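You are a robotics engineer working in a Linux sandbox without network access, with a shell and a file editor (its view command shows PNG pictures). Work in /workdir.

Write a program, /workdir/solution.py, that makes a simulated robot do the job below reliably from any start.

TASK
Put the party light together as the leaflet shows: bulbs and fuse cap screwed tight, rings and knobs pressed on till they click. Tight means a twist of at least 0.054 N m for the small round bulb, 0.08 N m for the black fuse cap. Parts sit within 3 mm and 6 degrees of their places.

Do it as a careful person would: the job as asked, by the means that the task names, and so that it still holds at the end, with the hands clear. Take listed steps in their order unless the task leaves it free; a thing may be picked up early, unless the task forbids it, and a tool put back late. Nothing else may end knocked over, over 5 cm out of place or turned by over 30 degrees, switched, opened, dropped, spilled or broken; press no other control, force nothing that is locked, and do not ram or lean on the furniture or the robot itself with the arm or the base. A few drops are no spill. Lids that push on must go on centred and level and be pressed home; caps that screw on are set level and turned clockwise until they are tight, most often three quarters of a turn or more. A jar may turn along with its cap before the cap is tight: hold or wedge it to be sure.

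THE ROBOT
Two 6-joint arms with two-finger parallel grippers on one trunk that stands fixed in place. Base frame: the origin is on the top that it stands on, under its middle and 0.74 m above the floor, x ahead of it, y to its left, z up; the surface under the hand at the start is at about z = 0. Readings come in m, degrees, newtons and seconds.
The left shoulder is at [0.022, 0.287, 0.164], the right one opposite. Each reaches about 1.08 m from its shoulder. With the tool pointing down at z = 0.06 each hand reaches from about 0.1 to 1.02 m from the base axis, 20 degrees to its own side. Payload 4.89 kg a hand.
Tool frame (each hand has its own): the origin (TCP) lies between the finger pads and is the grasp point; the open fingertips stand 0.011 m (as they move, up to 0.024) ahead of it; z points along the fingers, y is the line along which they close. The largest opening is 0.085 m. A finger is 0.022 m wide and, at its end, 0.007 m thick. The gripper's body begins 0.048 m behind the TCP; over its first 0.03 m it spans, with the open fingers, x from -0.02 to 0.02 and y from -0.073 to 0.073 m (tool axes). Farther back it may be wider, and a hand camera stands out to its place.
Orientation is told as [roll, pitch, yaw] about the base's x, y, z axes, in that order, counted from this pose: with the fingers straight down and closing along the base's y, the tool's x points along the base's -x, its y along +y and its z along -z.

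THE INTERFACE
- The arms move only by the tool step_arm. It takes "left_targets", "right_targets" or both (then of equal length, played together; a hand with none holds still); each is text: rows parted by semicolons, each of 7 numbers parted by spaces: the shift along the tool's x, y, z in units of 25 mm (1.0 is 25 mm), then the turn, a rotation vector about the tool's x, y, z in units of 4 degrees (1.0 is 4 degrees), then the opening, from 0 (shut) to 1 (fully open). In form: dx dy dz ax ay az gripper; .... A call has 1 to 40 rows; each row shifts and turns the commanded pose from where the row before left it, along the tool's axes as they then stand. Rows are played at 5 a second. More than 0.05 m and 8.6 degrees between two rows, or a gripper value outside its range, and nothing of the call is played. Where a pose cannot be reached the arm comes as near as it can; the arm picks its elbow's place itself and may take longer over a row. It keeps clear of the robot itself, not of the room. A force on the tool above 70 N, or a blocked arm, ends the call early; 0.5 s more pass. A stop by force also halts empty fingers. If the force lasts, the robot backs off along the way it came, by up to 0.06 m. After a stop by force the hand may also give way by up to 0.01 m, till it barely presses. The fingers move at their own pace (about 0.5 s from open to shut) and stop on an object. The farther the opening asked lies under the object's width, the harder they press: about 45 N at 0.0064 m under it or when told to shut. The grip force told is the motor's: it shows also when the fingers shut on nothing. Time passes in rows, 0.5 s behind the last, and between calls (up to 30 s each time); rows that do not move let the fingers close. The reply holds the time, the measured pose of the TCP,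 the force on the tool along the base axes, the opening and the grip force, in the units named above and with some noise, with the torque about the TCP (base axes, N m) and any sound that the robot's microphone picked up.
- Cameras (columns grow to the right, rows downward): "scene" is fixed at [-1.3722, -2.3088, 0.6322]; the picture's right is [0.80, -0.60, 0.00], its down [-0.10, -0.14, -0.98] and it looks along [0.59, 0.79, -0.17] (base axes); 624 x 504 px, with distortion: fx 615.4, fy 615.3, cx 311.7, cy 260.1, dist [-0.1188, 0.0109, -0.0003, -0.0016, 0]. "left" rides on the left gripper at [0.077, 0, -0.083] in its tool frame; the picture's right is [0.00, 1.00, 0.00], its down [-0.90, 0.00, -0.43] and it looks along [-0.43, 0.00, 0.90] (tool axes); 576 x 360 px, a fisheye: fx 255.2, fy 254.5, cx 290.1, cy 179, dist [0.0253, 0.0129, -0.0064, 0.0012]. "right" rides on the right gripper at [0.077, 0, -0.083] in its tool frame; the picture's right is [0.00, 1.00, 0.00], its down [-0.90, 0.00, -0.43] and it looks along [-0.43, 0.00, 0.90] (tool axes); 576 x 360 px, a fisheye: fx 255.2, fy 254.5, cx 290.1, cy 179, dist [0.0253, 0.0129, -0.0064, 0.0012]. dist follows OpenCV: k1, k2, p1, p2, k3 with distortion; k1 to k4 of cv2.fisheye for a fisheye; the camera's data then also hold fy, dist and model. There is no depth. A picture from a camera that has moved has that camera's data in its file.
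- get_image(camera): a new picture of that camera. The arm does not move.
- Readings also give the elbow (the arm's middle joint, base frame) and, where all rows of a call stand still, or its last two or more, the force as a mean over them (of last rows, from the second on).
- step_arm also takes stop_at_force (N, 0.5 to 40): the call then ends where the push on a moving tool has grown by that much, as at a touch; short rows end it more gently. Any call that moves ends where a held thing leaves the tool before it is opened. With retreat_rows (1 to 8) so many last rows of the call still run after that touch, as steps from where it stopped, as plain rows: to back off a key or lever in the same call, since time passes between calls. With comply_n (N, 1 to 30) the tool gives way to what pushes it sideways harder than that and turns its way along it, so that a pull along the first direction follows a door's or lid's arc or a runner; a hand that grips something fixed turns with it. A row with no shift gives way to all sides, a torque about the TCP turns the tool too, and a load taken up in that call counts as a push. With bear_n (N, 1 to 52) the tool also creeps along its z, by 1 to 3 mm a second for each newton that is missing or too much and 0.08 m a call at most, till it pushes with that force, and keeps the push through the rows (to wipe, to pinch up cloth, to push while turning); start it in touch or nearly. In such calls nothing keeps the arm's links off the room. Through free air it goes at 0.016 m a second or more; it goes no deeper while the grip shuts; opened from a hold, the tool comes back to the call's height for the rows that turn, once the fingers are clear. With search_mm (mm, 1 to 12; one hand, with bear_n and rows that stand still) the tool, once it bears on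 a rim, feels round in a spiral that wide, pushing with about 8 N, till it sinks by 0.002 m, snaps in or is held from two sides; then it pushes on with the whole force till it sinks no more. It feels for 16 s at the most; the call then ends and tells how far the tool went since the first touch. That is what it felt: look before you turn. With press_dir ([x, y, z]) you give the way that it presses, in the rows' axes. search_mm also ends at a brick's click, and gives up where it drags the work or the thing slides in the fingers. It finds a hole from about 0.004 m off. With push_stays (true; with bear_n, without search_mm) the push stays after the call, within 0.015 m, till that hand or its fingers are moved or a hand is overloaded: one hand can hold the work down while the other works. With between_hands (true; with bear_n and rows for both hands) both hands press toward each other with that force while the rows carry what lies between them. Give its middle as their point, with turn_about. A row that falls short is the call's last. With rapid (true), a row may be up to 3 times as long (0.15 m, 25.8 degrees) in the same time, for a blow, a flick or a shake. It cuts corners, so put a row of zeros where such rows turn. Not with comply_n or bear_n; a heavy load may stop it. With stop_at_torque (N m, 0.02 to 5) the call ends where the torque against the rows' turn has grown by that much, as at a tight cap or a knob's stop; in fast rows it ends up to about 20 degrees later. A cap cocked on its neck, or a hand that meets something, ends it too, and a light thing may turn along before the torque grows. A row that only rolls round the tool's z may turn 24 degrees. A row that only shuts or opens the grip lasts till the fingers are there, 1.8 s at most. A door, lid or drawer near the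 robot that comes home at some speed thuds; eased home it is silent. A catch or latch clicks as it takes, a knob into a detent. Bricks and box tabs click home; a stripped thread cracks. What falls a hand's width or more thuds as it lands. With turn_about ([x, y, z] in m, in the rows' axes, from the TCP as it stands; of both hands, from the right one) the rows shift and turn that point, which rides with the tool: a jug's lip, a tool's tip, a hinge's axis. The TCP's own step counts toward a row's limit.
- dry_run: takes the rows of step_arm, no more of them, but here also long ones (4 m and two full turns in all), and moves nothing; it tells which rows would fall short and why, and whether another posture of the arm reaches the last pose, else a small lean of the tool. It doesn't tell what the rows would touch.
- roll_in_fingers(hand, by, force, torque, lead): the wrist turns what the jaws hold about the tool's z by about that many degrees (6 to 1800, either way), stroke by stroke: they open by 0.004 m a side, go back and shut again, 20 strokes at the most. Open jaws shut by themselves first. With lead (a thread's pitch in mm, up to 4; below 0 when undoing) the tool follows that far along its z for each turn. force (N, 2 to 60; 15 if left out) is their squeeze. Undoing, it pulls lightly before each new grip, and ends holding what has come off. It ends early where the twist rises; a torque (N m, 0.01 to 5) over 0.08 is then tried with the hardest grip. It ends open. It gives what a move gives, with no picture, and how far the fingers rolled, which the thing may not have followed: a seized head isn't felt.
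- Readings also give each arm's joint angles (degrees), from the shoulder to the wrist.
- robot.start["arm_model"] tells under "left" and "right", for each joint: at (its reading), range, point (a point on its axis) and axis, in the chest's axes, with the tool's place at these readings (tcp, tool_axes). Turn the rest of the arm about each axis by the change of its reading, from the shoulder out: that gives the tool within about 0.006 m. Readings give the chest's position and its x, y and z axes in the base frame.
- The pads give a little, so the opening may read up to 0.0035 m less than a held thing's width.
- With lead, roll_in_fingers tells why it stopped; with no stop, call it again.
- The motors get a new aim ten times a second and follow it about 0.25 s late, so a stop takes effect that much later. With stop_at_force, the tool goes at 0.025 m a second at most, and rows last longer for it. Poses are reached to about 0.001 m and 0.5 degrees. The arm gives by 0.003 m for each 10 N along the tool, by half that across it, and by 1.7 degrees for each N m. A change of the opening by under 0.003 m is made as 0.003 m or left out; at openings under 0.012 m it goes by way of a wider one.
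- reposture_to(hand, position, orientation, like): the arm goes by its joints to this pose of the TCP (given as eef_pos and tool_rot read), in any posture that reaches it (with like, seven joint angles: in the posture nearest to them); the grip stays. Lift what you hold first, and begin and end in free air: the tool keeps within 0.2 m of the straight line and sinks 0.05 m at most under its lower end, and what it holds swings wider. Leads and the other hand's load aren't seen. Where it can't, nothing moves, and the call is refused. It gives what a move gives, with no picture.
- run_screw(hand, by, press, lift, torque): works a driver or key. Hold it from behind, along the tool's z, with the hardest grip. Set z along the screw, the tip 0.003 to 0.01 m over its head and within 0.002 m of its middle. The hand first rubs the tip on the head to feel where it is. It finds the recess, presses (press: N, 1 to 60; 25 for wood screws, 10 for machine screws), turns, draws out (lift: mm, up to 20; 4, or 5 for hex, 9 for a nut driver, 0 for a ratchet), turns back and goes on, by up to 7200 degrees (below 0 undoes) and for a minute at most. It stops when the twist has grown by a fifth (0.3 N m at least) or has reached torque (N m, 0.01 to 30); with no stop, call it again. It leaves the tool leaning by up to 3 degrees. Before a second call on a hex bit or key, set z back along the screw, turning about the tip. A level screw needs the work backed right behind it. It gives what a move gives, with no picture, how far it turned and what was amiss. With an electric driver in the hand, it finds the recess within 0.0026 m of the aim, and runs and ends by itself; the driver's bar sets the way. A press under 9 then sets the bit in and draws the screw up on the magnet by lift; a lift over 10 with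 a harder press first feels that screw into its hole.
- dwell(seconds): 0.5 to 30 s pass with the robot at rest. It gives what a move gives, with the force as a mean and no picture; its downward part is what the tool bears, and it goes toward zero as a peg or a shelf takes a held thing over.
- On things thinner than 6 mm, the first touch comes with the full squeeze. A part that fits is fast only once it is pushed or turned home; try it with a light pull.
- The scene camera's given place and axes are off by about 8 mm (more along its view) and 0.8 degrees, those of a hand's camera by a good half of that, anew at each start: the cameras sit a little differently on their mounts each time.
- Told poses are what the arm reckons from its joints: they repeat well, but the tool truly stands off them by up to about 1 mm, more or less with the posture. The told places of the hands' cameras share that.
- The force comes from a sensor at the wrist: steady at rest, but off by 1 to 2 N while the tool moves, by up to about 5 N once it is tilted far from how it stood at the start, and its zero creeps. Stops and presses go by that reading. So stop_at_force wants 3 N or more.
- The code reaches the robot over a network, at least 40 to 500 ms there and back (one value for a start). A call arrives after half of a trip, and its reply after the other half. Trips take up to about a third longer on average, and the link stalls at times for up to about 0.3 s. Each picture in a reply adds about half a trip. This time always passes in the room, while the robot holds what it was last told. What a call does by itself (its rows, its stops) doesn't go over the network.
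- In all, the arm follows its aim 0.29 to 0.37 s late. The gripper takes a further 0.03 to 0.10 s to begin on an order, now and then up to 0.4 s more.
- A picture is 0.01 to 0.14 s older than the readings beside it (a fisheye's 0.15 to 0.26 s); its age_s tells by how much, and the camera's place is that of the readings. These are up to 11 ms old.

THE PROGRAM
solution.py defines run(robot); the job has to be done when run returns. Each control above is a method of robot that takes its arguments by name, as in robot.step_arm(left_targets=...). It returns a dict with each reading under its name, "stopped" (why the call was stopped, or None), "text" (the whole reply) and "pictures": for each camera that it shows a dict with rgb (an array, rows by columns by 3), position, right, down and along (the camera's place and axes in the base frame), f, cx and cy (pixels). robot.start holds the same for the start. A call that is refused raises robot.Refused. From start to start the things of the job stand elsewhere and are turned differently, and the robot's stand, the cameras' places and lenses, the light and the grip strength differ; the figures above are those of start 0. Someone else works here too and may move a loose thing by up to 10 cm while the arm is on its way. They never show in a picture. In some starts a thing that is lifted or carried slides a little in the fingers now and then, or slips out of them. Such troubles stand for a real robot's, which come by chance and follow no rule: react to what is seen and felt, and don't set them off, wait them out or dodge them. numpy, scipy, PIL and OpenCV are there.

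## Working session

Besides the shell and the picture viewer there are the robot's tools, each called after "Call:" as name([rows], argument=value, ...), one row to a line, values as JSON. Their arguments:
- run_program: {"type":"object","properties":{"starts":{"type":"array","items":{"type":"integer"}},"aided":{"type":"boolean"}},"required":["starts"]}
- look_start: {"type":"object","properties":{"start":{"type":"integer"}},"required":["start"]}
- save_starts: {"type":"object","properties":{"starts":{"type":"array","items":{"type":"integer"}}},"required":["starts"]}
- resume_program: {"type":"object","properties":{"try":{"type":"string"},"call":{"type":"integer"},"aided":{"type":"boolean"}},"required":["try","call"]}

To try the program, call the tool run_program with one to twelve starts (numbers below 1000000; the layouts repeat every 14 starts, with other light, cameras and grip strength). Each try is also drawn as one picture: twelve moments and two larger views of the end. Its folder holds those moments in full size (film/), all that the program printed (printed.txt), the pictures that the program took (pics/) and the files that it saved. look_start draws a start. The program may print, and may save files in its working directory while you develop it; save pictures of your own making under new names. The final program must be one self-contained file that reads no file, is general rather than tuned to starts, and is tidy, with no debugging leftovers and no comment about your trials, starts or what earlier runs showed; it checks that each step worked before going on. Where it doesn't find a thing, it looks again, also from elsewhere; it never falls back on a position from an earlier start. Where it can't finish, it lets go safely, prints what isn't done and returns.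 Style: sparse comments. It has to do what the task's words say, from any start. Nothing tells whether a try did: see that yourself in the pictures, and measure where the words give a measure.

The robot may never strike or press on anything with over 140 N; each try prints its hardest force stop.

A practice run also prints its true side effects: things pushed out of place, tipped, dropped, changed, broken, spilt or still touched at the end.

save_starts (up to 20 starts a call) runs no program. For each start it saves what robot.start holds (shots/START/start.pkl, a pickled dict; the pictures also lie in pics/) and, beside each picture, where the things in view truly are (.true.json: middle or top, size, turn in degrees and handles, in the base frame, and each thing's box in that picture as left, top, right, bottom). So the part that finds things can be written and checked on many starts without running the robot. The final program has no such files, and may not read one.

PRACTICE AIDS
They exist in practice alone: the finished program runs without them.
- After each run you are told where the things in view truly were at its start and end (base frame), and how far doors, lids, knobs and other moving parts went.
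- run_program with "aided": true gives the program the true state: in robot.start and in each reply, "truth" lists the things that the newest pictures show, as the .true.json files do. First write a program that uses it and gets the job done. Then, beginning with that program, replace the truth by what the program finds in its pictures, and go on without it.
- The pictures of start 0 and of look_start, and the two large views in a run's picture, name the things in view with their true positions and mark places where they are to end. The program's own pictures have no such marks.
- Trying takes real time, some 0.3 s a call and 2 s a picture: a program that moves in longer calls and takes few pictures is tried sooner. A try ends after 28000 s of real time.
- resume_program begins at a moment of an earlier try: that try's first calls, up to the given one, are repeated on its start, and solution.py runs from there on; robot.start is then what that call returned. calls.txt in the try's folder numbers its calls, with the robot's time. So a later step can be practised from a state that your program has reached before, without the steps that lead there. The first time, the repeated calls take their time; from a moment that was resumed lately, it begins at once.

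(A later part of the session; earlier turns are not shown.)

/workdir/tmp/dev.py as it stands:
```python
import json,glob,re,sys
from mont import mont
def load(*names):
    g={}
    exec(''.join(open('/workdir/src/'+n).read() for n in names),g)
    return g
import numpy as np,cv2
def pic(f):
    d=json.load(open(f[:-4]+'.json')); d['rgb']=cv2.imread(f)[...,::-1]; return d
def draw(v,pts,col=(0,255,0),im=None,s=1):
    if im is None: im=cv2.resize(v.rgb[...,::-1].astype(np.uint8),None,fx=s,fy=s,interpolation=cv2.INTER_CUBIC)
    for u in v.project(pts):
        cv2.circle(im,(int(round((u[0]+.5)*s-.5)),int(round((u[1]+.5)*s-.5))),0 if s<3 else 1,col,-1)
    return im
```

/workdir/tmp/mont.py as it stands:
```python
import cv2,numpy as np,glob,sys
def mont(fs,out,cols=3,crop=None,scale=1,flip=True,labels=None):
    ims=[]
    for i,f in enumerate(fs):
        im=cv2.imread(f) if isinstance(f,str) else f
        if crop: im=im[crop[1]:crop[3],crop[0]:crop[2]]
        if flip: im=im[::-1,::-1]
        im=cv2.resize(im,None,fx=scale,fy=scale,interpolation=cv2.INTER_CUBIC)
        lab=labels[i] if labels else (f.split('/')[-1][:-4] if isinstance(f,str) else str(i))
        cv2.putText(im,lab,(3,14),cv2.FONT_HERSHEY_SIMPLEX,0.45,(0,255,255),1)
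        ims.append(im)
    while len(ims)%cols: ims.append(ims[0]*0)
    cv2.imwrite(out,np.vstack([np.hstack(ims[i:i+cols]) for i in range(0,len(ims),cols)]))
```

Call:
run_program(starts=[0,1,2,3,4,5,6,7,8,9,10,11])

```text
start 0: the program ran to its end; ended at 41 s after 33 calls; force stops 0; side effects: none; picture: runs/008_start0/film.png
truly, at the start (base frame, m): party light case middle [0.353, -0.007, 0.039], turned -91.0 degrees; lamp reflector middle [0.296, 0.43, 0.007], turned -86.0 degrees; red lamp dome middle [0.013, 0.198, 0.026], turned -86.0 degrees; lamp reflector middle [0.151, 0.114, 0.007], turned 126.0 degrees; yellow lamp dome middle [0.398, 0.278, 0.026], turned -11.0 degrees; lamp reflector middle [0.222, 0.222, 0.007], turned -121.0 degrees; green lamp dome middle [0.193, 0.348, 0.026], turned -37.0 degrees; lamp reflector middle [0.348, 0.359, 0.007], turned 133.0 degrees; blue lamp dome middle [0.311, 0.266, 0.026], turned 170.0 degrees; cartridge fuse middle [0.228, -0.436, 0.021], turned -90.0 degrees; small round bulb middle [0.218, -0.045, 0.01], turned -107.0 degrees; chrome dome ring middle [0.162, 0.036, 0.007], turned -94.0 degrees; small round bulb middle [0.348, -0.246, 0.01], turned -153.0 degrees; chrome dome ring middle [0.043, -0.301, 0.007], turned 172.0 degrees; small round bulb middle [0.146, -0.526, 0.01], turned 56.0 degrees; chrome dome ring middle [0.358, -0.503, 0.007], turned -80.0 degrees
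truly, at the end (base frame, m): party light case middle [0.353, -0.007, 0.039], turned -91.0 degrees; lamp reflector middle [0.296, 0.43, 0.007], turned -86.0 degrees; red lamp dome middle [0.013, 0.198, 0.026], turned -86.0 degrees; lamp reflector middle [0.151, 0.114, 0.007], turned 126.0 degrees; yellow lamp dome middle [0.398, 0.278, 0.026], turned -11.0 degrees; lamp reflector middle [0.222, 0.222, 0.007], turned -121.0 degrees; green lamp dome middle [0.193, 0.348, 0.026], turned -37.0 degrees; lamp reflector middle [0.348, 0.359, 0.007], turned 133.0 degrees; blue lamp dome middle [0.311, 0.266, 0.026], turned 170.0 degrees; cartridge fuse middle [0.228, -0.436, 0.021], turned -90.0 degrees; small round bulb middle [0.218, -0.045, 0.01], turned -107.0 degrees; chrome dome ring middle [0.162, 0.036, 0.007], turned -94.0 degrees; small round bulb middle [0.348, -0.246, 0.01], turned -153.0 degrees; chrome dome ring middle [0.043, -0.301, 0.007], turned 172.0 degrees; small round bulb middle [0.146, -0.526, 0.01], turned 56.0 degrees; chrome dome ring middle [0.358, -0.503, 0.007], turned -80.0 degrees
real 49.65227556228638

start 1: the program ran to its end; ended at 41 s after 33 calls; force stops 0; side effects: none; picture: runs/008_start1/film.png
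truly, at the start (base frame, m): party light case middle [0.229, 0.139, 0.039], turned 1.0 degrees; lamp reflector middle [0.4, 0.588, 0.007], turned -132.0 degrees; red lamp dome middle [0.317, 0.35, 0.026], turned 106.0 degrees; lamp reflector middle [0.269, 0.494, 0.007], turned -24.0 degrees; yellow lamp dome middle [0.309, 0.646, 0.026], turned -16.0 degrees; lamp reflector middle [0.191, 0.386, 0.007], turned -3.0 degrees; green lamp dome middle [0.211, 0.565, 0.026], turned 100.0 degrees; lamp reflector middle [0.122, 0.314, 0.007], turned 150.0 degrees; blue lamp dome middle [0.403, 0.355, 0.026], turned -87.0 degrees; small round bulb middle [0.406, -0.138, 0.01], turned 171.0 degrees; chrome dome ring middle [0.563, -0.234, 0.007], turned 164.0 degrees; small round bulb middle [0.413, -0.01, 0.01], turned -160.0 degrees; chrome dome ring middle [0.298, -0.33, 0.007], turned 1.0 degrees; small round bulb middle [0.592, -0.153, 0.01], turned 76.0 degrees; chrome dome ring middle [0.303, -0.073, 0.007], turned -164.0 degrees; small round bulb middle [0.257, -0.151, 0.01], turned -69.0 degrees
truly, at the end (base frame, m): party light case middle [0.229, 0.139, 0.039], turned 1.0 degrees; lamp reflector middle [0.4, 0.588, 0.007], turned -132.0 degrees; red lamp dome middle [0.317, 0.35, 0.026], turned 106.0 degrees; lamp reflector middle [0.269, 0.494, 0.007], turned -24.0 degrees; yellow lamp dome middle [0.309, 0.646, 0.026], turned -16.0 degrees; lamp reflector middle [0.191, 0.386, 0.007], turned -3.0 degrees; green lamp dome middle [0.211, 0.565, 0.026], turned 100.0 degrees; lamp reflector middle [0.122, 0.314, 0.007], turned 150.0 degrees; blue lamp dome middle [0.403, 0.355, 0.026], turned -87.0 degrees; cartridge fuse middle [0.163, -0.259, 0.021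], turned -94.0 degrees; small round bulb middle [0.406, -0.138, 0.01], turned 171.0 degrees; chrome dome ring middle [0.563, -0.234, 0.007], turned 164.0 degrees; small round bulb middle [0.413, -0.01, 0.01], turned -160.0 degrees; chrome dome ring middle [0.298, -0.33, 0.007], turned 1.0 degrees; small round bulb middle [0.592, -0.153, 0.01], turned 76.0 degrees; chrome dome ring middle [0.303, -0.073, 0.007], turned -164.0 degrees
real 47.89495253562927

start 2: the program ran to its end; ended at 38 s after 33 calls; force stops 0; side effects: none; picture: runs/008_start2/film.png
truly, at the start (base frame, m): party light case middle [0.301, -0.058, 0.039], turned -89.0 degrees; lamp reflector middle [0.423, 0.404, 0.007], turned 143.0 degrees; red lamp dome middle [0.125, 0.229, 0.026], turned -58.0 degrees; lamp reflector middle [0.226, 0.237, 0.007], turned 55.0 degrees; yellow lamp dome middle [0.415, 0.266, 0.026], turned 65.0 degrees; lamp reflector middle [0.422, -0.01, 0.007], turned -8.0 degrees; green lamp dome middle [0.129, -0.014, 0.026], turned 174.0 degrees; lamp reflector middle [0.11, 0.074, 0.007], turned -20.0 degrees; blue lamp dome middle [0.261, 0.377, 0.026], turned -11.0 degrees; cartridge fuse middle [0.215, -0.478, 0.021], turned -87.0 degrees; small round bulb middle [0.419, -0.316, 0.01], turned 69.0 degrees; chrome dome ring middle [0.132, -0.567, 0.007], turned -52.0 degrees; small round bulb middle [0.352, -0.287, 0.01], turned 146.0 degrees; chrome dome ring middle [0.341, -0.381, 0.007], turned 12.0 degrees; small round bulb middle [0.56, -0.327, 0.01], turned -130.0 degrees; chrome dome ring middle [0.473, -0.556, 0.007], turned -178.0 degrees
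truly, at the end (base frame, m): party light case middle [0.301, -0.058, 0.039], turned -89.0 degrees; lamp reflector middle [0.423, 0.404, 0.007], turned 143.0 degrees; red lamp dome middle [0.125, 0.229, 0.026], turned -58.0 degrees; lamp reflector middle [0.226, 0.237, 0.007], turned 55.0 degrees; yellow lamp dome middle [0.415, 0.266, 0.026], turned 65.0 degrees; lamp reflector middle [0.422, -0.01, 0.007], turned -8.0 degrees; green lamp dome middle [0.129, -0.014, 0.026], turned 174.0 degrees; lamp reflector middle [0.11, 0.074, 0.007], turned -20.0 degrees; blue lamp dome middle [0.261, 0.377, 0.026], turned -11.0 degrees; cartridge fuse middle [0.215, -0.478, 0.021], turned -87.0 degrees; small round bulb middle [0.419, -0.316, 0.01], turned 69.0 degrees; chrome dome ring middle [0.132, -0.567, 0.007], turned -52.0 degrees; small round bulb middle [0.352, -0.287, 0.01], turned 146.0 degrees; chrome dome ring middle [0.341, -0.381, 0.007], turned 12.0 degrees; small round bulb middle [0.56, -0.327, 0.01], turned -130.0 degrees; chrome dome ring middle [0.473, -0.556, 0.007], turned -178.0 degrees
real 46.1483519077301

start 3: the program ran to its end; ended at 48 s after 33 calls; force stops 0; side effects: none; picture: runs/008_start3/film.png
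truly, at the start (base frame, m): party light case middle [0.328, 0.051, 0.039], turned -90.0 degrees; lamp reflector middle [0.235, 0.463, 0.007], turned -43.0 degrees; red lamp dome middle [0.178, 0.338, 0.026], turned 72.0 degrees; lamp reflector middle [0.144, 0.145, 0.007], turned 175.0 degrees; yellow lamp dome middle [0.35, 0.446, 0.026], turned -107.0 degrees; lamp reflector middle [0.163, 0.528, 0.007], turned -27.0 degrees; green lamp dome middle [0.056, 0.115, 0.026], turned -14.0 degrees; lamp reflector middle [0.291, 0.34, 0.007], turned -75.0 degrees; blue lamp dome middle [0.425, 0.315, 0.026], turned -101.0 degrees; cartridge fuse middle [0.218, -0.403, 0.021], turned -89.0 degrees; small round bulb middle [0.12, -0.065, 0.01], turned 77.0 degrees; chrome dome ring middle [0.446, -0.302, 0.007], turned -125.0 degrees; small round bulb middle [0.211, 0.155, 0.01], turned -37.0 degrees; chrome dome ring middle [0.271, -0.496, 0.007], turned -67.0 degrees; small round bulb middle [0.195, 0.04, 0.01], turned 108.0 degrees; chrome dome ring middle [0.389, -0.199, 0.007], turned -176.0 degrees
truly, at the end (base frame, m): party light case middle [0.328, 0.051, 0.039], turned -90.0 degrees; lamp reflector middle [0.235, 0.463, 0.007], turned -43.0 degrees; red lamp dome middle [0.178, 0.338, 0.026], turned 72.0 degrees; lamp reflector middle [0.144, 0.145, 0.007], turned 175.0 degrees; yellow lamp dome middle [0.35, 0.446, 0.026], turned -107.0 degrees; lamp reflector middle [0.163, 0.528, 0.007], turned -27.0 degrees; green lamp dome middle [0.056, 0.115, 0.026], turned -14.0 degrees; lamp reflector middle [0.291, 0.34, 0.007], turned -75.0 degrees; blue lamp dome middle [0.425, 0.315, 0.026], turned -101.0 degrees; cartridge fuse middle [0.218, -0.403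, 0.021], turned -89.0 degrees; small round bulb middle [0.12, -0.065, 0.01], turned 77.0 degrees; chrome dome ring middle [0.446, -0.302, 0.007], turned -125.0 degrees; small round bulb middle [0.211, 0.155, 0.01], turned -37.0 degrees; chrome dome ring middle [0.271, -0.496, 0.007], turned -67.0 degrees; small round bulb middle [0.195, 0.04, 0.01], turned 108.0 degrees; chrome dome ring middle [0.389, -0.199, 0.007], turned -176.0 degrees
  move right [ 0.26 -0.17  0.3 ] err [ 2.4 -0.1  2. ] 0.51 F [0.8, -0.7, -0.1] 
real 47.94065308570862

start 4: the program ran to its end; ended at 42 s after 33 calls; force stops 0; side effects: none; picture: runs/008_start4/film.png
truly, at the start (base frame, m): party light case middle [0.305, 0.14, 0.039], turned -90.0 degrees; lamp reflector middle [0.179, 0.659, 0.007], turned -177.0 degrees; red lamp dome middle [0.422, 0.569, 0.026], turned 158.0 degrees; lamp reflector middle [0.16, 0.253, 0.007], turned -108.0 degrees; yellow lamp dome middle [0.307, 0.681, 0.026], turned 94.0 degrees; lamp reflector middle [0.26, 0.395, 0.007], turned -19.0 degrees; green lamp dome middle [0.226, 0.511, 0.026], turned 91.0 degrees; lamp reflector middle [0.441, 0.318, 0.007], turned 7.0 degrees; blue lamp dome middle [0.328, 0.491, 0.026], turned -57.0 degrees; cartridge fuse middle [0.255, -0.292, 0.021], turned -83.0 degrees; small round bulb middle [0.434, 0.144, 0.01], turned -138.0 degrees; chrome dome ring middle [0.357, -0.181, 0.007], turned 58.0 degrees; small round bulb middle [0.434, -0.066, 0.01], turned 115.0 degrees; chrome dome ring middle [0.121, -0.015, 0.007], turned 160.0 degrees; small round bulb middle [0.226, -0.366, 0.01], turned 120.0 degrees; chrome dome ring middle [0.476, -0.248, 0.007], turned -34.0 degrees
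truly, at the end (base frame, m): party light case middle [0.305, 0.14, 0.039], turned -90.0 degrees; lamp reflector middle [0.179, 0.659, 0.007], turned -177.0 degrees; red lamp dome middle [0.422, 0.569, 0.026], turned 158.0 degrees; lamp reflector middle [0.16, 0.253, 0.007], turned -108.0 degrees; yellow lamp dome middle [0.307, 0.681, 0.026], turned 94.0 degrees; lamp reflector middle [0.26, 0.395, 0.007], turned -19.0 degrees; green lamp dome middle [0.226, 0.511, 0.026], turned 91.0 degrees; lamp reflector middle [0.441, 0.318, 0.007], turned 7.0 degrees; blue lamp dome middle [0.328, 0.491, 0.026], turned -57.0 degrees; cartridge fuse middle [0.255, -0.292, 0.021], turned -83.0 degrees; small round bulb middle [0.434, 0.144, 0.01], turned -138.0 degrees; chrome dome ring middle [0.357, -0.181, 0.007], turned 58.0 degrees; small round bulb middle [0.434, -0.066, 0.01], turned 115.0 degrees; chrome dome ring middle [0.121, -0.015, 0.007], turned 160.0 degrees; small round bulb middle [0.226, -0.366, 0.01], turned 120.0 degrees; chrome dome ring middle [0.476, -0.248, 0.007], turned -34.0 degrees
real 46.16275095939636

start 5: the program ran to its end; ended at 44 s after 33 calls; force stops 0; side effects: none; picture: runs/008_start5/film.png
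truly, at the start (base frame, m): party light case middle [0.28, 0.13, 0.039], turned -90.0 degrees; lamp reflector middle [0.437, 0.265, 0.007], turned -152.0 degrees; red lamp dome middle [0.198, 0.539, 0.026], turned -125.0 degrees; lamp reflector middle [0.147, 0.317, 0.007], turned -18.0 degrees; yellow lamp dome middle [0.339, 0.424, 0.026], turned -147.0 degrees; lamp reflector middle [0.305, 0.557, 0.007], turned 101.0 degrees; green lamp dome middle [0.415, 0.666, 0.026], turned -145.0 degrees; lamp reflector middle [0.246, 0.66, 0.007], turned 172.0 degrees; blue lamp dome middle [0.426, 0.438, 0.026], turned 172.0 degrees; cartridge fuse middle [0.228, -0.33, 0.021], turned -94.0 degrees; small round bulb middle [0.356, -0.336, 0.01], turned -93.0 degrees; chrome dome ring middle [0.121, -0.098, 0.007], turned 103.0 degrees; small round bulb middle [0.086, -0.007, 0.01], turned 113.0 degrees; chrome dome ring middle [0.346, -0.133, 0.007], turned -102.0 degrees; small round bulb middle [0.432, -0.31, 0.01], turned -114.0 degrees; chrome dome ring middle [0.095, 0.079, 0.007], turned -169.0 degrees
truly, at the end (base frame, m): party light case middle [0.28, 0.13, 0.039], turned -90.0 degrees; lamp reflector middle [0.437, 0.265, 0.007], turned -152.0 degrees; red lamp dome middle [0.198, 0.539, 0.026], turned -125.0 degrees; lamp reflector middle [0.147, 0.317, 0.007], turned -18.0 degrees; yellow lamp dome middle [0.339, 0.424, 0.026], turned -147.0 degrees; lamp reflector middle [0.305, 0.557, 0.007], turned 101.0 degrees; green lamp dome middle [0.415, 0.666, 0.026], turned -145.0 degrees; lamp reflector middle [0.246, 0.66, 0.007], turned 172.0 degrees; blue lamp dome middle [0.426, 0.438, 0.026], turned 172.0 degrees; cartridge fuse middle [0.228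, -0.33, 0.021], turned -94.0 degrees; small round bulb middle [0.356, -0.336, 0.01], turned -93.0 degrees; chrome dome ring middle [0.121, -0.098, 0.007], turned 103.0 degrees; small round bulb middle [0.086, -0.007, 0.01], turned 113.0 degrees; chrome dome ring middle [0.346, -0.133, 0.007], turned -102.0 degrees; small round bulb middle [0.432, -0.31, 0.01], turned -114.0 degrees; chrome dome ring middle [0.095, 0.079, 0.007], turned -169.0 degrees
real 50.3747763633728

start 6: the program ran to its end; ended at 46 s after 33 calls; force stops 0; side effects: none; picture: runs/008_start6/film.png
truly, at the start (base frame, m): party light case middle [0.305, 0.14, 0.039], turned -90.0 degrees; lamp reflector middle [0.18, 0.184, 0.007], turned -155.0 degrees; red lamp dome middle [0.357, 0.407, 0.026], turned -106.0 degrees; lamp reflector middle [0.068, 0.305, 0.007], turned -91.0 degrees; yellow lamp dome middle [0.425, 0.506, 0.026], turned 27.0 degrees; lamp reflector middle [0.177, 0.109, 0.007], turned -65.0 degrees; green lamp dome middle [0.185, 0.508, 0.026], turned 95.0 degrees; lamp reflector middle [0.177, 0.423, 0.007], turned -144.0 degrees; blue lamp dome middle [0.326, 0.582, 0.026], turned 12.0 degrees; cartridge fuse middle [0.244, -0.279, 0.021], turned -104.0 degrees; small round bulb middle [0.178, 0.033, 0.01], turned -45.0 degrees; chrome dome ring middle [0.447, 0.082, 0.007], turned 114.0 degrees; small round bulb middle [0.374, -0.155, 0.01], turned -108.0 degrees; chrome dome ring middle [0.383, -0.225, 0.007], turned -79.0 degrees; small round bulb middle [0.473, -0.207, 0.01], turned 135.0 degrees; chrome dome ring middle [0.444, -0.123, 0.007], turned 15.0 degrees
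truly, at the end (base frame, m): party light case middle [0.305, 0.14, 0.039], turned -90.0 degrees; lamp reflector middle [0.18, 0.184, 0.007], turned -155.0 degrees; red lamp dome middle [0.357, 0.407, 0.026], turned -106.0 degrees; lamp reflector middle [0.068, 0.305, 0.007], turned -91.0 degrees; yellow lamp dome middle [0.425, 0.506, 0.026], turned 27.0 degrees; lamp reflector middle [0.177, 0.109, 0.007], turned -65.0 degrees; green lamp dome middle [0.185, 0.508, 0.026], turned 95.0 degrees; lamp reflector middle [0.177, 0.423, 0.007], turned -144.0 degrees; blue lamp dome middle [0.326, 0.582, 0.026], turned 12.0 degrees; cartridge fuse middle [0.244, -0.279, 0.021], turned -104.0 degrees; small round bulb middle [0.178, 0.033, 0.01], turned -45.0 degrees; chrome dome ring middle [0.447, 0.082, 0.007], turned 114.0 degrees; small round bulb middle [0.374, -0.155, 0.01], turned -108.0 degrees; chrome dome ring middle [0.383, -0.225, 0.007], turned -79.0 degrees; small round bulb middle [0.473, -0.207, 0.01], turned 135.0 degrees; chrome dome ring middle [0.444, -0.123, 0.007], turned 15.0 degrees
real 48.122084856033325

start 7: the program ran to its end; ended at 49 s after 33 calls; force stops 0; side effects: none; picture: runs/008_start7/film.png
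truly, at the start (base frame, m): party light case middle [0.281, 0.017, 0.039], turned 169.0 degrees; lamp reflector middle [0.195, 0.396, 0.007], turned 150.0 degrees; red lamp dome middle [0.365, 0.329, 0.026], turned 118.0 degrees; lamp reflector middle [0.186, 0.47, 0.007], turned -55.0 degrees; yellow lamp dome middle [0.374, 0.224, 0.026], turned 62.0 degrees; lamp reflector middle [0.217, 0.173, 0.007], turned 107.0 degrees; green lamp dome middle [0.427, 0.436, 0.026], turned 92.0 degrees; lamp reflector middle [0.445, 0.373, 0.007], turned -174.0 degrees; blue lamp dome middle [0.29, 0.225, 0.026], turned 20.0 degrees; cartridge fuse middle [0.223, -0.341, 0.021], turned -90.0 degrees; small round bulb middle [0.351, -0.499, 0.01], turned -112.0 degrees; chrome dome ring middle [0.508, -0.26, 0.007], turned -101.0 degrees; small round bulb middle [0.31, -0.173, 0.01], turned -51.0 degrees; chrome dome ring middle [0.25, -0.439, 0.007], turned -24.0 degrees; small round bulb middle [0.39, -0.385, 0.01], turned 2.0 degrees; chrome dome ring middle [0.034, -0.095, 0.007], turned 166.0 degrees
truly, at the end (base frame, m): party light case middle [0.281, 0.017, 0.039], turned 169.0 degrees; lamp reflector middle [0.195, 0.396, 0.007], turned 150.0 degrees; red lamp dome middle [0.365, 0.329, 0.026], turned 118.0 degrees; lamp reflector middle [0.186, 0.47, 0.007], turned -55.0 degrees; yellow lamp dome middle [0.374, 0.224, 0.026], turned 62.0 degrees; lamp reflector middle [0.217, 0.173, 0.007], turned 107.0 degrees; green lamp dome middle [0.427, 0.436, 0.026], turned 92.0 degrees; lamp reflector middle [0.445, 0.373, 0.007], turned -174.0 degrees; blue lamp dome middle [0.29, 0.225, 0.026], turned 20.0 degrees; cartridge fuse middle [0.223, -0.341, 0.021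], turned -90.0 degrees; small round bulb middle [0.351, -0.499, 0.01], turned -112.0 degrees; chrome dome ring middle [0.508, -0.26, 0.007], turned -101.0 degrees; small round bulb middle [0.31, -0.173, 0.01], turned -51.0 degrees; chrome dome ring middle [0.25, -0.439, 0.007], turned -24.0 degrees; small round bulb middle [0.39, -0.385, 0.01], turned 2.0 degrees; chrome dome ring middle [0.034, -0.095, 0.007], turned 166.0 degrees
real 52.20865750312805

start 8: the program ran to its end; ended at 48 s after 33 calls; force stops 0; side effects: none; picture: runs/008_start8/film.png
truly, at the start (base frame, m): party light case middle [0.288, -0.012, 0.039], turned -92.0 degrees; lamp reflector middle [0.399, 0.306, 0.007], turned -175.0 degrees; red lamp dome middle [0.399, 0.474, 0.026], turned 86.0 degrees; lamp reflector middle [0.266, 0.304, 0.007], turned 178.0 degrees; yellow lamp dome middle [0.019, 0.151, 0.026], turned -148.0 degrees; lamp reflector middle [0.306, 0.224, 0.007], turned -150.0 degrees; green lamp dome middle [0.215, 0.411, 0.026], turned 98.0 degrees; lamp reflector middle [0.155, 0.089, 0.007], turned 123.0 degrees; blue lamp dome middle [0.434, 0.014, 0.026], turned -166.0 degrees; cartridge fuse middle [0.183, -0.446, 0.021], turned -81.0 degrees; small round bulb middle [0.384, -0.432, 0.01], turned -175.0 degrees; chrome dome ring middle [0.307, -0.266, 0.007], turned -91.0 degrees; small round bulb middle [0.272, -0.436, 0.01], turned 51.0 degrees; chrome dome ring middle [0.503, -0.286, 0.007], turned -80.0 degrees; small round bulb middle [0.137, -0.029, 0.01], turned -10.0 degrees; chrome dome ring middle [0.41, -0.26, 0.007], turned -82.0 degrees
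truly, at the end (base frame, m): party light case middle [0.288, -0.012, 0.039], turned -92.0 degrees; lamp reflector middle [0.399, 0.306, 0.007], turned -175.0 degrees; red lamp dome middle [0.399, 0.474, 0.026], turned 86.0 degrees; lamp reflector middle [0.266, 0.304, 0.007], turned 178.0 degrees; yellow lamp dome middle [0.019, 0.151, 0.026], turned -148.0 degrees; lamp reflector middle [0.306, 0.224, 0.007], turned -150.0 degrees; green lamp dome middle [0.215, 0.411, 0.026], turned 98.0 degrees; lamp reflector middle [0.155, 0.089, 0.007], turned 123.0 degrees; blue lamp dome middle [0.434, 0.014, 0.026], turned -166.0 degrees; cartridge fuse middle [0.183, -0.446, 0.021], turned -81.0 degrees; small round bulb middle [0.384, -0.432, 0.01], turned -175.0 degrees; chrome dome ring middle [0.307, -0.266, 0.007], turned -91.0 degrees; small round bulb middle [0.272, -0.436, 0.01], turned 51.0 degrees; chrome dome ring middle [0.503, -0.286, 0.007], turned -80.0 degrees; small round bulb middle [0.137, -0.029, 0.01], turned -10.0 degrees; chrome dome ring middle [0.41, -0.26, 0.007], turned -82.0 degrees
real 49.81933927536011

start 9: the program ran to its end; ended at 36 s after 33 calls; force stops 0; side effects: none; picture: runs/008_start9/film.png
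truly, at the start (base frame, m): party light case middle [0.305, 0.14, 0.039], turned -90.0 degrees; lamp reflector middle [0.294, 0.515, 0.007], turned -39.0 degrees; red lamp dome middle [0.422, 0.6, 0.026], turned 69.0 degrees; lamp reflector middle [0.428, 0.461, 0.007], turned 104.0 degrees; yellow lamp dome middle [0.333, 0.408, 0.026], turned -70.0 degrees; lamp reflector middle [0.112, 0.232, 0.007], turned -29.0 degrees; green lamp dome middle [0.131, 0.578, 0.026], turned -80.0 degrees; lamp reflector middle [0.17, 0.385, 0.007], turned 73.0 degrees; blue lamp dome middle [0.442, 0.277, 0.026], turned 95.0 degrees; cartridge fuse middle [0.216, -0.309, 0.021], turned -91.0 degrees; small round bulb middle [0.096, 0.153, 0.01], turned 177.0 degrees; chrome dome ring middle [0.585, -0.135, 0.007], turned 73.0 degrees; small round bulb middle [0.335, -0.27, 0.01], turned 148.0 degrees; chrome dome ring middle [0.452, -0.129, 0.007], turned -122.0 degrees; small round bulb middle [0.071, 0.093, 0.01], turned -23.0 degrees; chrome dome ring middle [0.328, -0.125, 0.007], turned -154.0 degrees
truly, at the end (base frame, m): party light case middle [0.305, 0.14, 0.039], turned -90.0 degrees; lamp reflector middle [0.294, 0.515, 0.007], turned -39.0 degrees; red lamp dome middle [0.422, 0.6, 0.026], turned 69.0 degrees; lamp reflector middle [0.428, 0.461, 0.007], turned 104.0 degrees; yellow lamp dome middle [0.333, 0.408, 0.026], turned -70.0 degrees; lamp reflector middle [0.112, 0.232, 0.007], turned -29.0 degrees; green lamp dome middle [0.131, 0.578, 0.026], turned -80.0 degrees; lamp reflector middle [0.17, 0.385, 0.007], turned 73.0 degrees; blue lamp dome middle [0.442, 0.277, 0.026], turned 95.0 degrees; cartridge fuse middle [0.216, -0.309, 0.021], turned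 -91.0 degrees; small round bulb middle [0.096, 0.153, 0.01], turned 177.0 degrees; chrome dome ring middle [0.585, -0.135, 0.007], turned 73.0 degrees; small round bulb middle [0.335, -0.27, 0.01], turned 148.0 degrees; chrome dome ring middle [0.452, -0.129, 0.007], turned -122.0 degrees; small round bulb middle [0.071, 0.093, 0.01], turned -23.0 degrees; chrome dome ring middle [0.328, -0.125, 0.007], turned -154.0 degrees
real 43.84387516975403

start 10: the program ran to its end; ended at 54 s after 33 calls; force stops 0; side effects: none; picture: runs/008_start10/film.png
truly, at the start (base frame, m): party light case middle [0.316, 0.11, 0.039], turned -91.0 degrees; lamp reflector middle [0.072, 0.207, 0.007], turned -97.0 degrees; red lamp dome middle [0.23, 0.464, 0.026], turned 47.0 degrees; lamp reflector middle [0.219, 0.363, 0.007], turned -112.0 degrees; lamp reflector middle [0.337, 0.363, 0.007], turned 70.0 degrees; green lamp dome middle [0.411, 0.504, 0.026], turned 60.0 degrees; lamp reflector middle [0.239, 0.537, 0.007], turned 86.0 degrees; blue lamp dome middle [0.461, 0.118, 0.026], turned -40.0 degrees; cartridge fuse middle [0.225, -0.34, 0.021], turned -90.0 degrees; small round bulb middle [0.289, -0.27, 0.01], turned 80.0 degrees; chrome dome ring middle [0.146, 0.12, 0.007], turned -91.0 degrees; small round bulb middle [0.315, -0.362, 0.01], turned 43.0 degrees; chrome dome ring middle [0.52, -0.177, 0.007], turned 11.0 degrees; chrome dome ring middle [0.308, -0.146, 0.007], turned 100.0 degrees; small round bulb middle [0.115, -0.038, 0.01], turned 110.0 degrees; chrome dome ring middle [0.428, -0.142, 0.007], turned 132.0 degrees
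truly, at the end (base frame, m): party light case middle [0.316, 0.11, 0.039], turned -91.0 degrees; lamp reflector middle [0.072, 0.207, 0.007], turned -97.0 degrees; red lamp dome middle [0.23, 0.464, 0.026], turned 47.0 degrees; lamp reflector middle [0.219, 0.363, 0.007], turned -112.0 degrees; yellow lamp dome middle [0.038, 0.293, 0.026], turned 95.0 degrees; lamp reflector middle [0.337, 0.363, 0.007], turned 70.0 degrees; green lamp dome middle [0.411, 0.504, 0.026], turned 60.0 degrees; lamp reflector middle [0.239, 0.537, 0.007], turned 86.0 degrees; blue lamp dome middle [0.461, 0.118, 0.026], turned -40.0 degrees; cartridge fuse middle [0.225, -0.34, 0.021], turned -90.0 degrees; small round bulb middle [0.289, -0.27, 0.01], turned 80.0 degrees; chrome dome ring middle [0.146, 0.12, 0.007], turned -91.0 degrees; small round bulb middle [0.315, -0.362, 0.01], turned 43.0 degrees; chrome dome ring middle [0.52, -0.177, 0.007], turned 11.0 degrees; small round bulb middle [0.073, -0.273, 0.01], turned -124.0 degrees; chrome dome ring middle [0.308, -0.146, 0.007], turned 100.0 degrees
real 57.106866121292114

start 11: the program ran to its end; ended at 39 s after 33 calls; force stops 0; side effects: none; picture: runs/008_start11/film.png
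truly, at the start (base frame, m): party light case middle [0.305, 0.04, 0.039], turned -90.0 degrees; lamp reflector middle [0.46, 0.058, 0.007], turned -103.0 degrees; red lamp dome middle [0.323, 0.492, 0.026], turned 80.0 degrees; lamp reflector middle [0.032, 0.281, 0.007], turned -35.0 degrees; yellow lamp dome middle [0.408, 0.344, 0.026], turned 171.0 degrees; lamp reflector middle [0.207, 0.485, 0.007], turned 9.0 degrees; green lamp dome middle [0.458, 0.153, 0.026], turned -120.0 degrees; lamp reflector middle [0.451, 0.258, 0.007], turned 102.0 degrees; blue lamp dome middle [0.14, 0.273, 0.026], turned 43.0 degrees; cartridge fuse middle [0.218, -0.381, 0.021], turned -88.0 degrees; small round bulb middle [0.501, -0.336, 0.01], turned 10.0 degrees; chrome dome ring middle [0.146, 0.006, 0.007], turned -127.0 degrees; small round bulb middle [0.391, -0.331, 0.01], turned 52.0 degrees; chrome dome ring middle [0.306, -0.227, 0.007], turned -54.0 degrees; small round bulb middle [0.498, -0.399, 0.01], turned -56.0 degrees; chrome dome ring middle [0.406, -0.235, 0.007], turned 151.0 degrees
truly, at the end (base frame, m): party light case middle [0.305, 0.04, 0.039], turned -90.0 degrees; lamp reflector middle [0.46, 0.058, 0.007], turned -103.0 degrees; red lamp dome middle [0.323, 0.492, 0.026], turned 80.0 degrees; lamp reflector middle [0.032, 0.281, 0.007], turned -35.0 degrees; yellow lamp dome middle [0.408, 0.344, 0.026], turned 171.0 degrees; lamp reflector middle [0.207, 0.485, 0.007], turned 9.0 degrees; green lamp dome middle [0.458, 0.153, 0.026], turned -120.0 degrees; lamp reflector middle [0.451, 0.258, 0.007], turned 102.0 degrees; blue lamp dome middle [0.14, 0.273, 0.026], turned 43.0 degrees; cartridge fuse middle [0.218, -0.381, 0.021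], turned -88.0 degrees; small round bulb middle [0.501, -0.336, 0.01], turned 10.0 degrees; chrome dome ring middle [0.146, 0.006, 0.007], turned -127.0 degrees; small round bulb middle [0.391, -0.331, 0.01], turned 52.0 degrees; chrome dome ring middle [0.306, -0.227, 0.007], turned -54.0 degrees; small round bulb middle [0.498, -0.399, 0.01], turned -56.0 degrees; chrome dome ring middle [0.406, -0.235, 0.007], turned 151.0 degrees
real 45.760990619659424
```

```bash
cd /workdir; cd tmp; cat >> dev.py <<'E'
import pickle
def survey(run):
    out=pickle.load(open(f'/workdir/runs/{run}/survey.pkl','rb'))
    for h,p,r in out: p['rgb']=cv2.imdecode(p['rgb'],1)
    return out
def truth(s):
    seen={}
    for c in ['scene','left','right']:
        for t in json.load(open(f'/workdir/shots/{s%14}/pics/000_{c}.true.json'))['things']: seen[(t['name'],tuple(t['centre']))]=t
    return list(seen.values())
E
python3 -c "
from dev import *
S=survey('008_start10')
mont([p['rgb'][...,::-1] for h,p,r in S][:20],'m1.png',4,scale=0.8)
"
```

```text
(no output)
```

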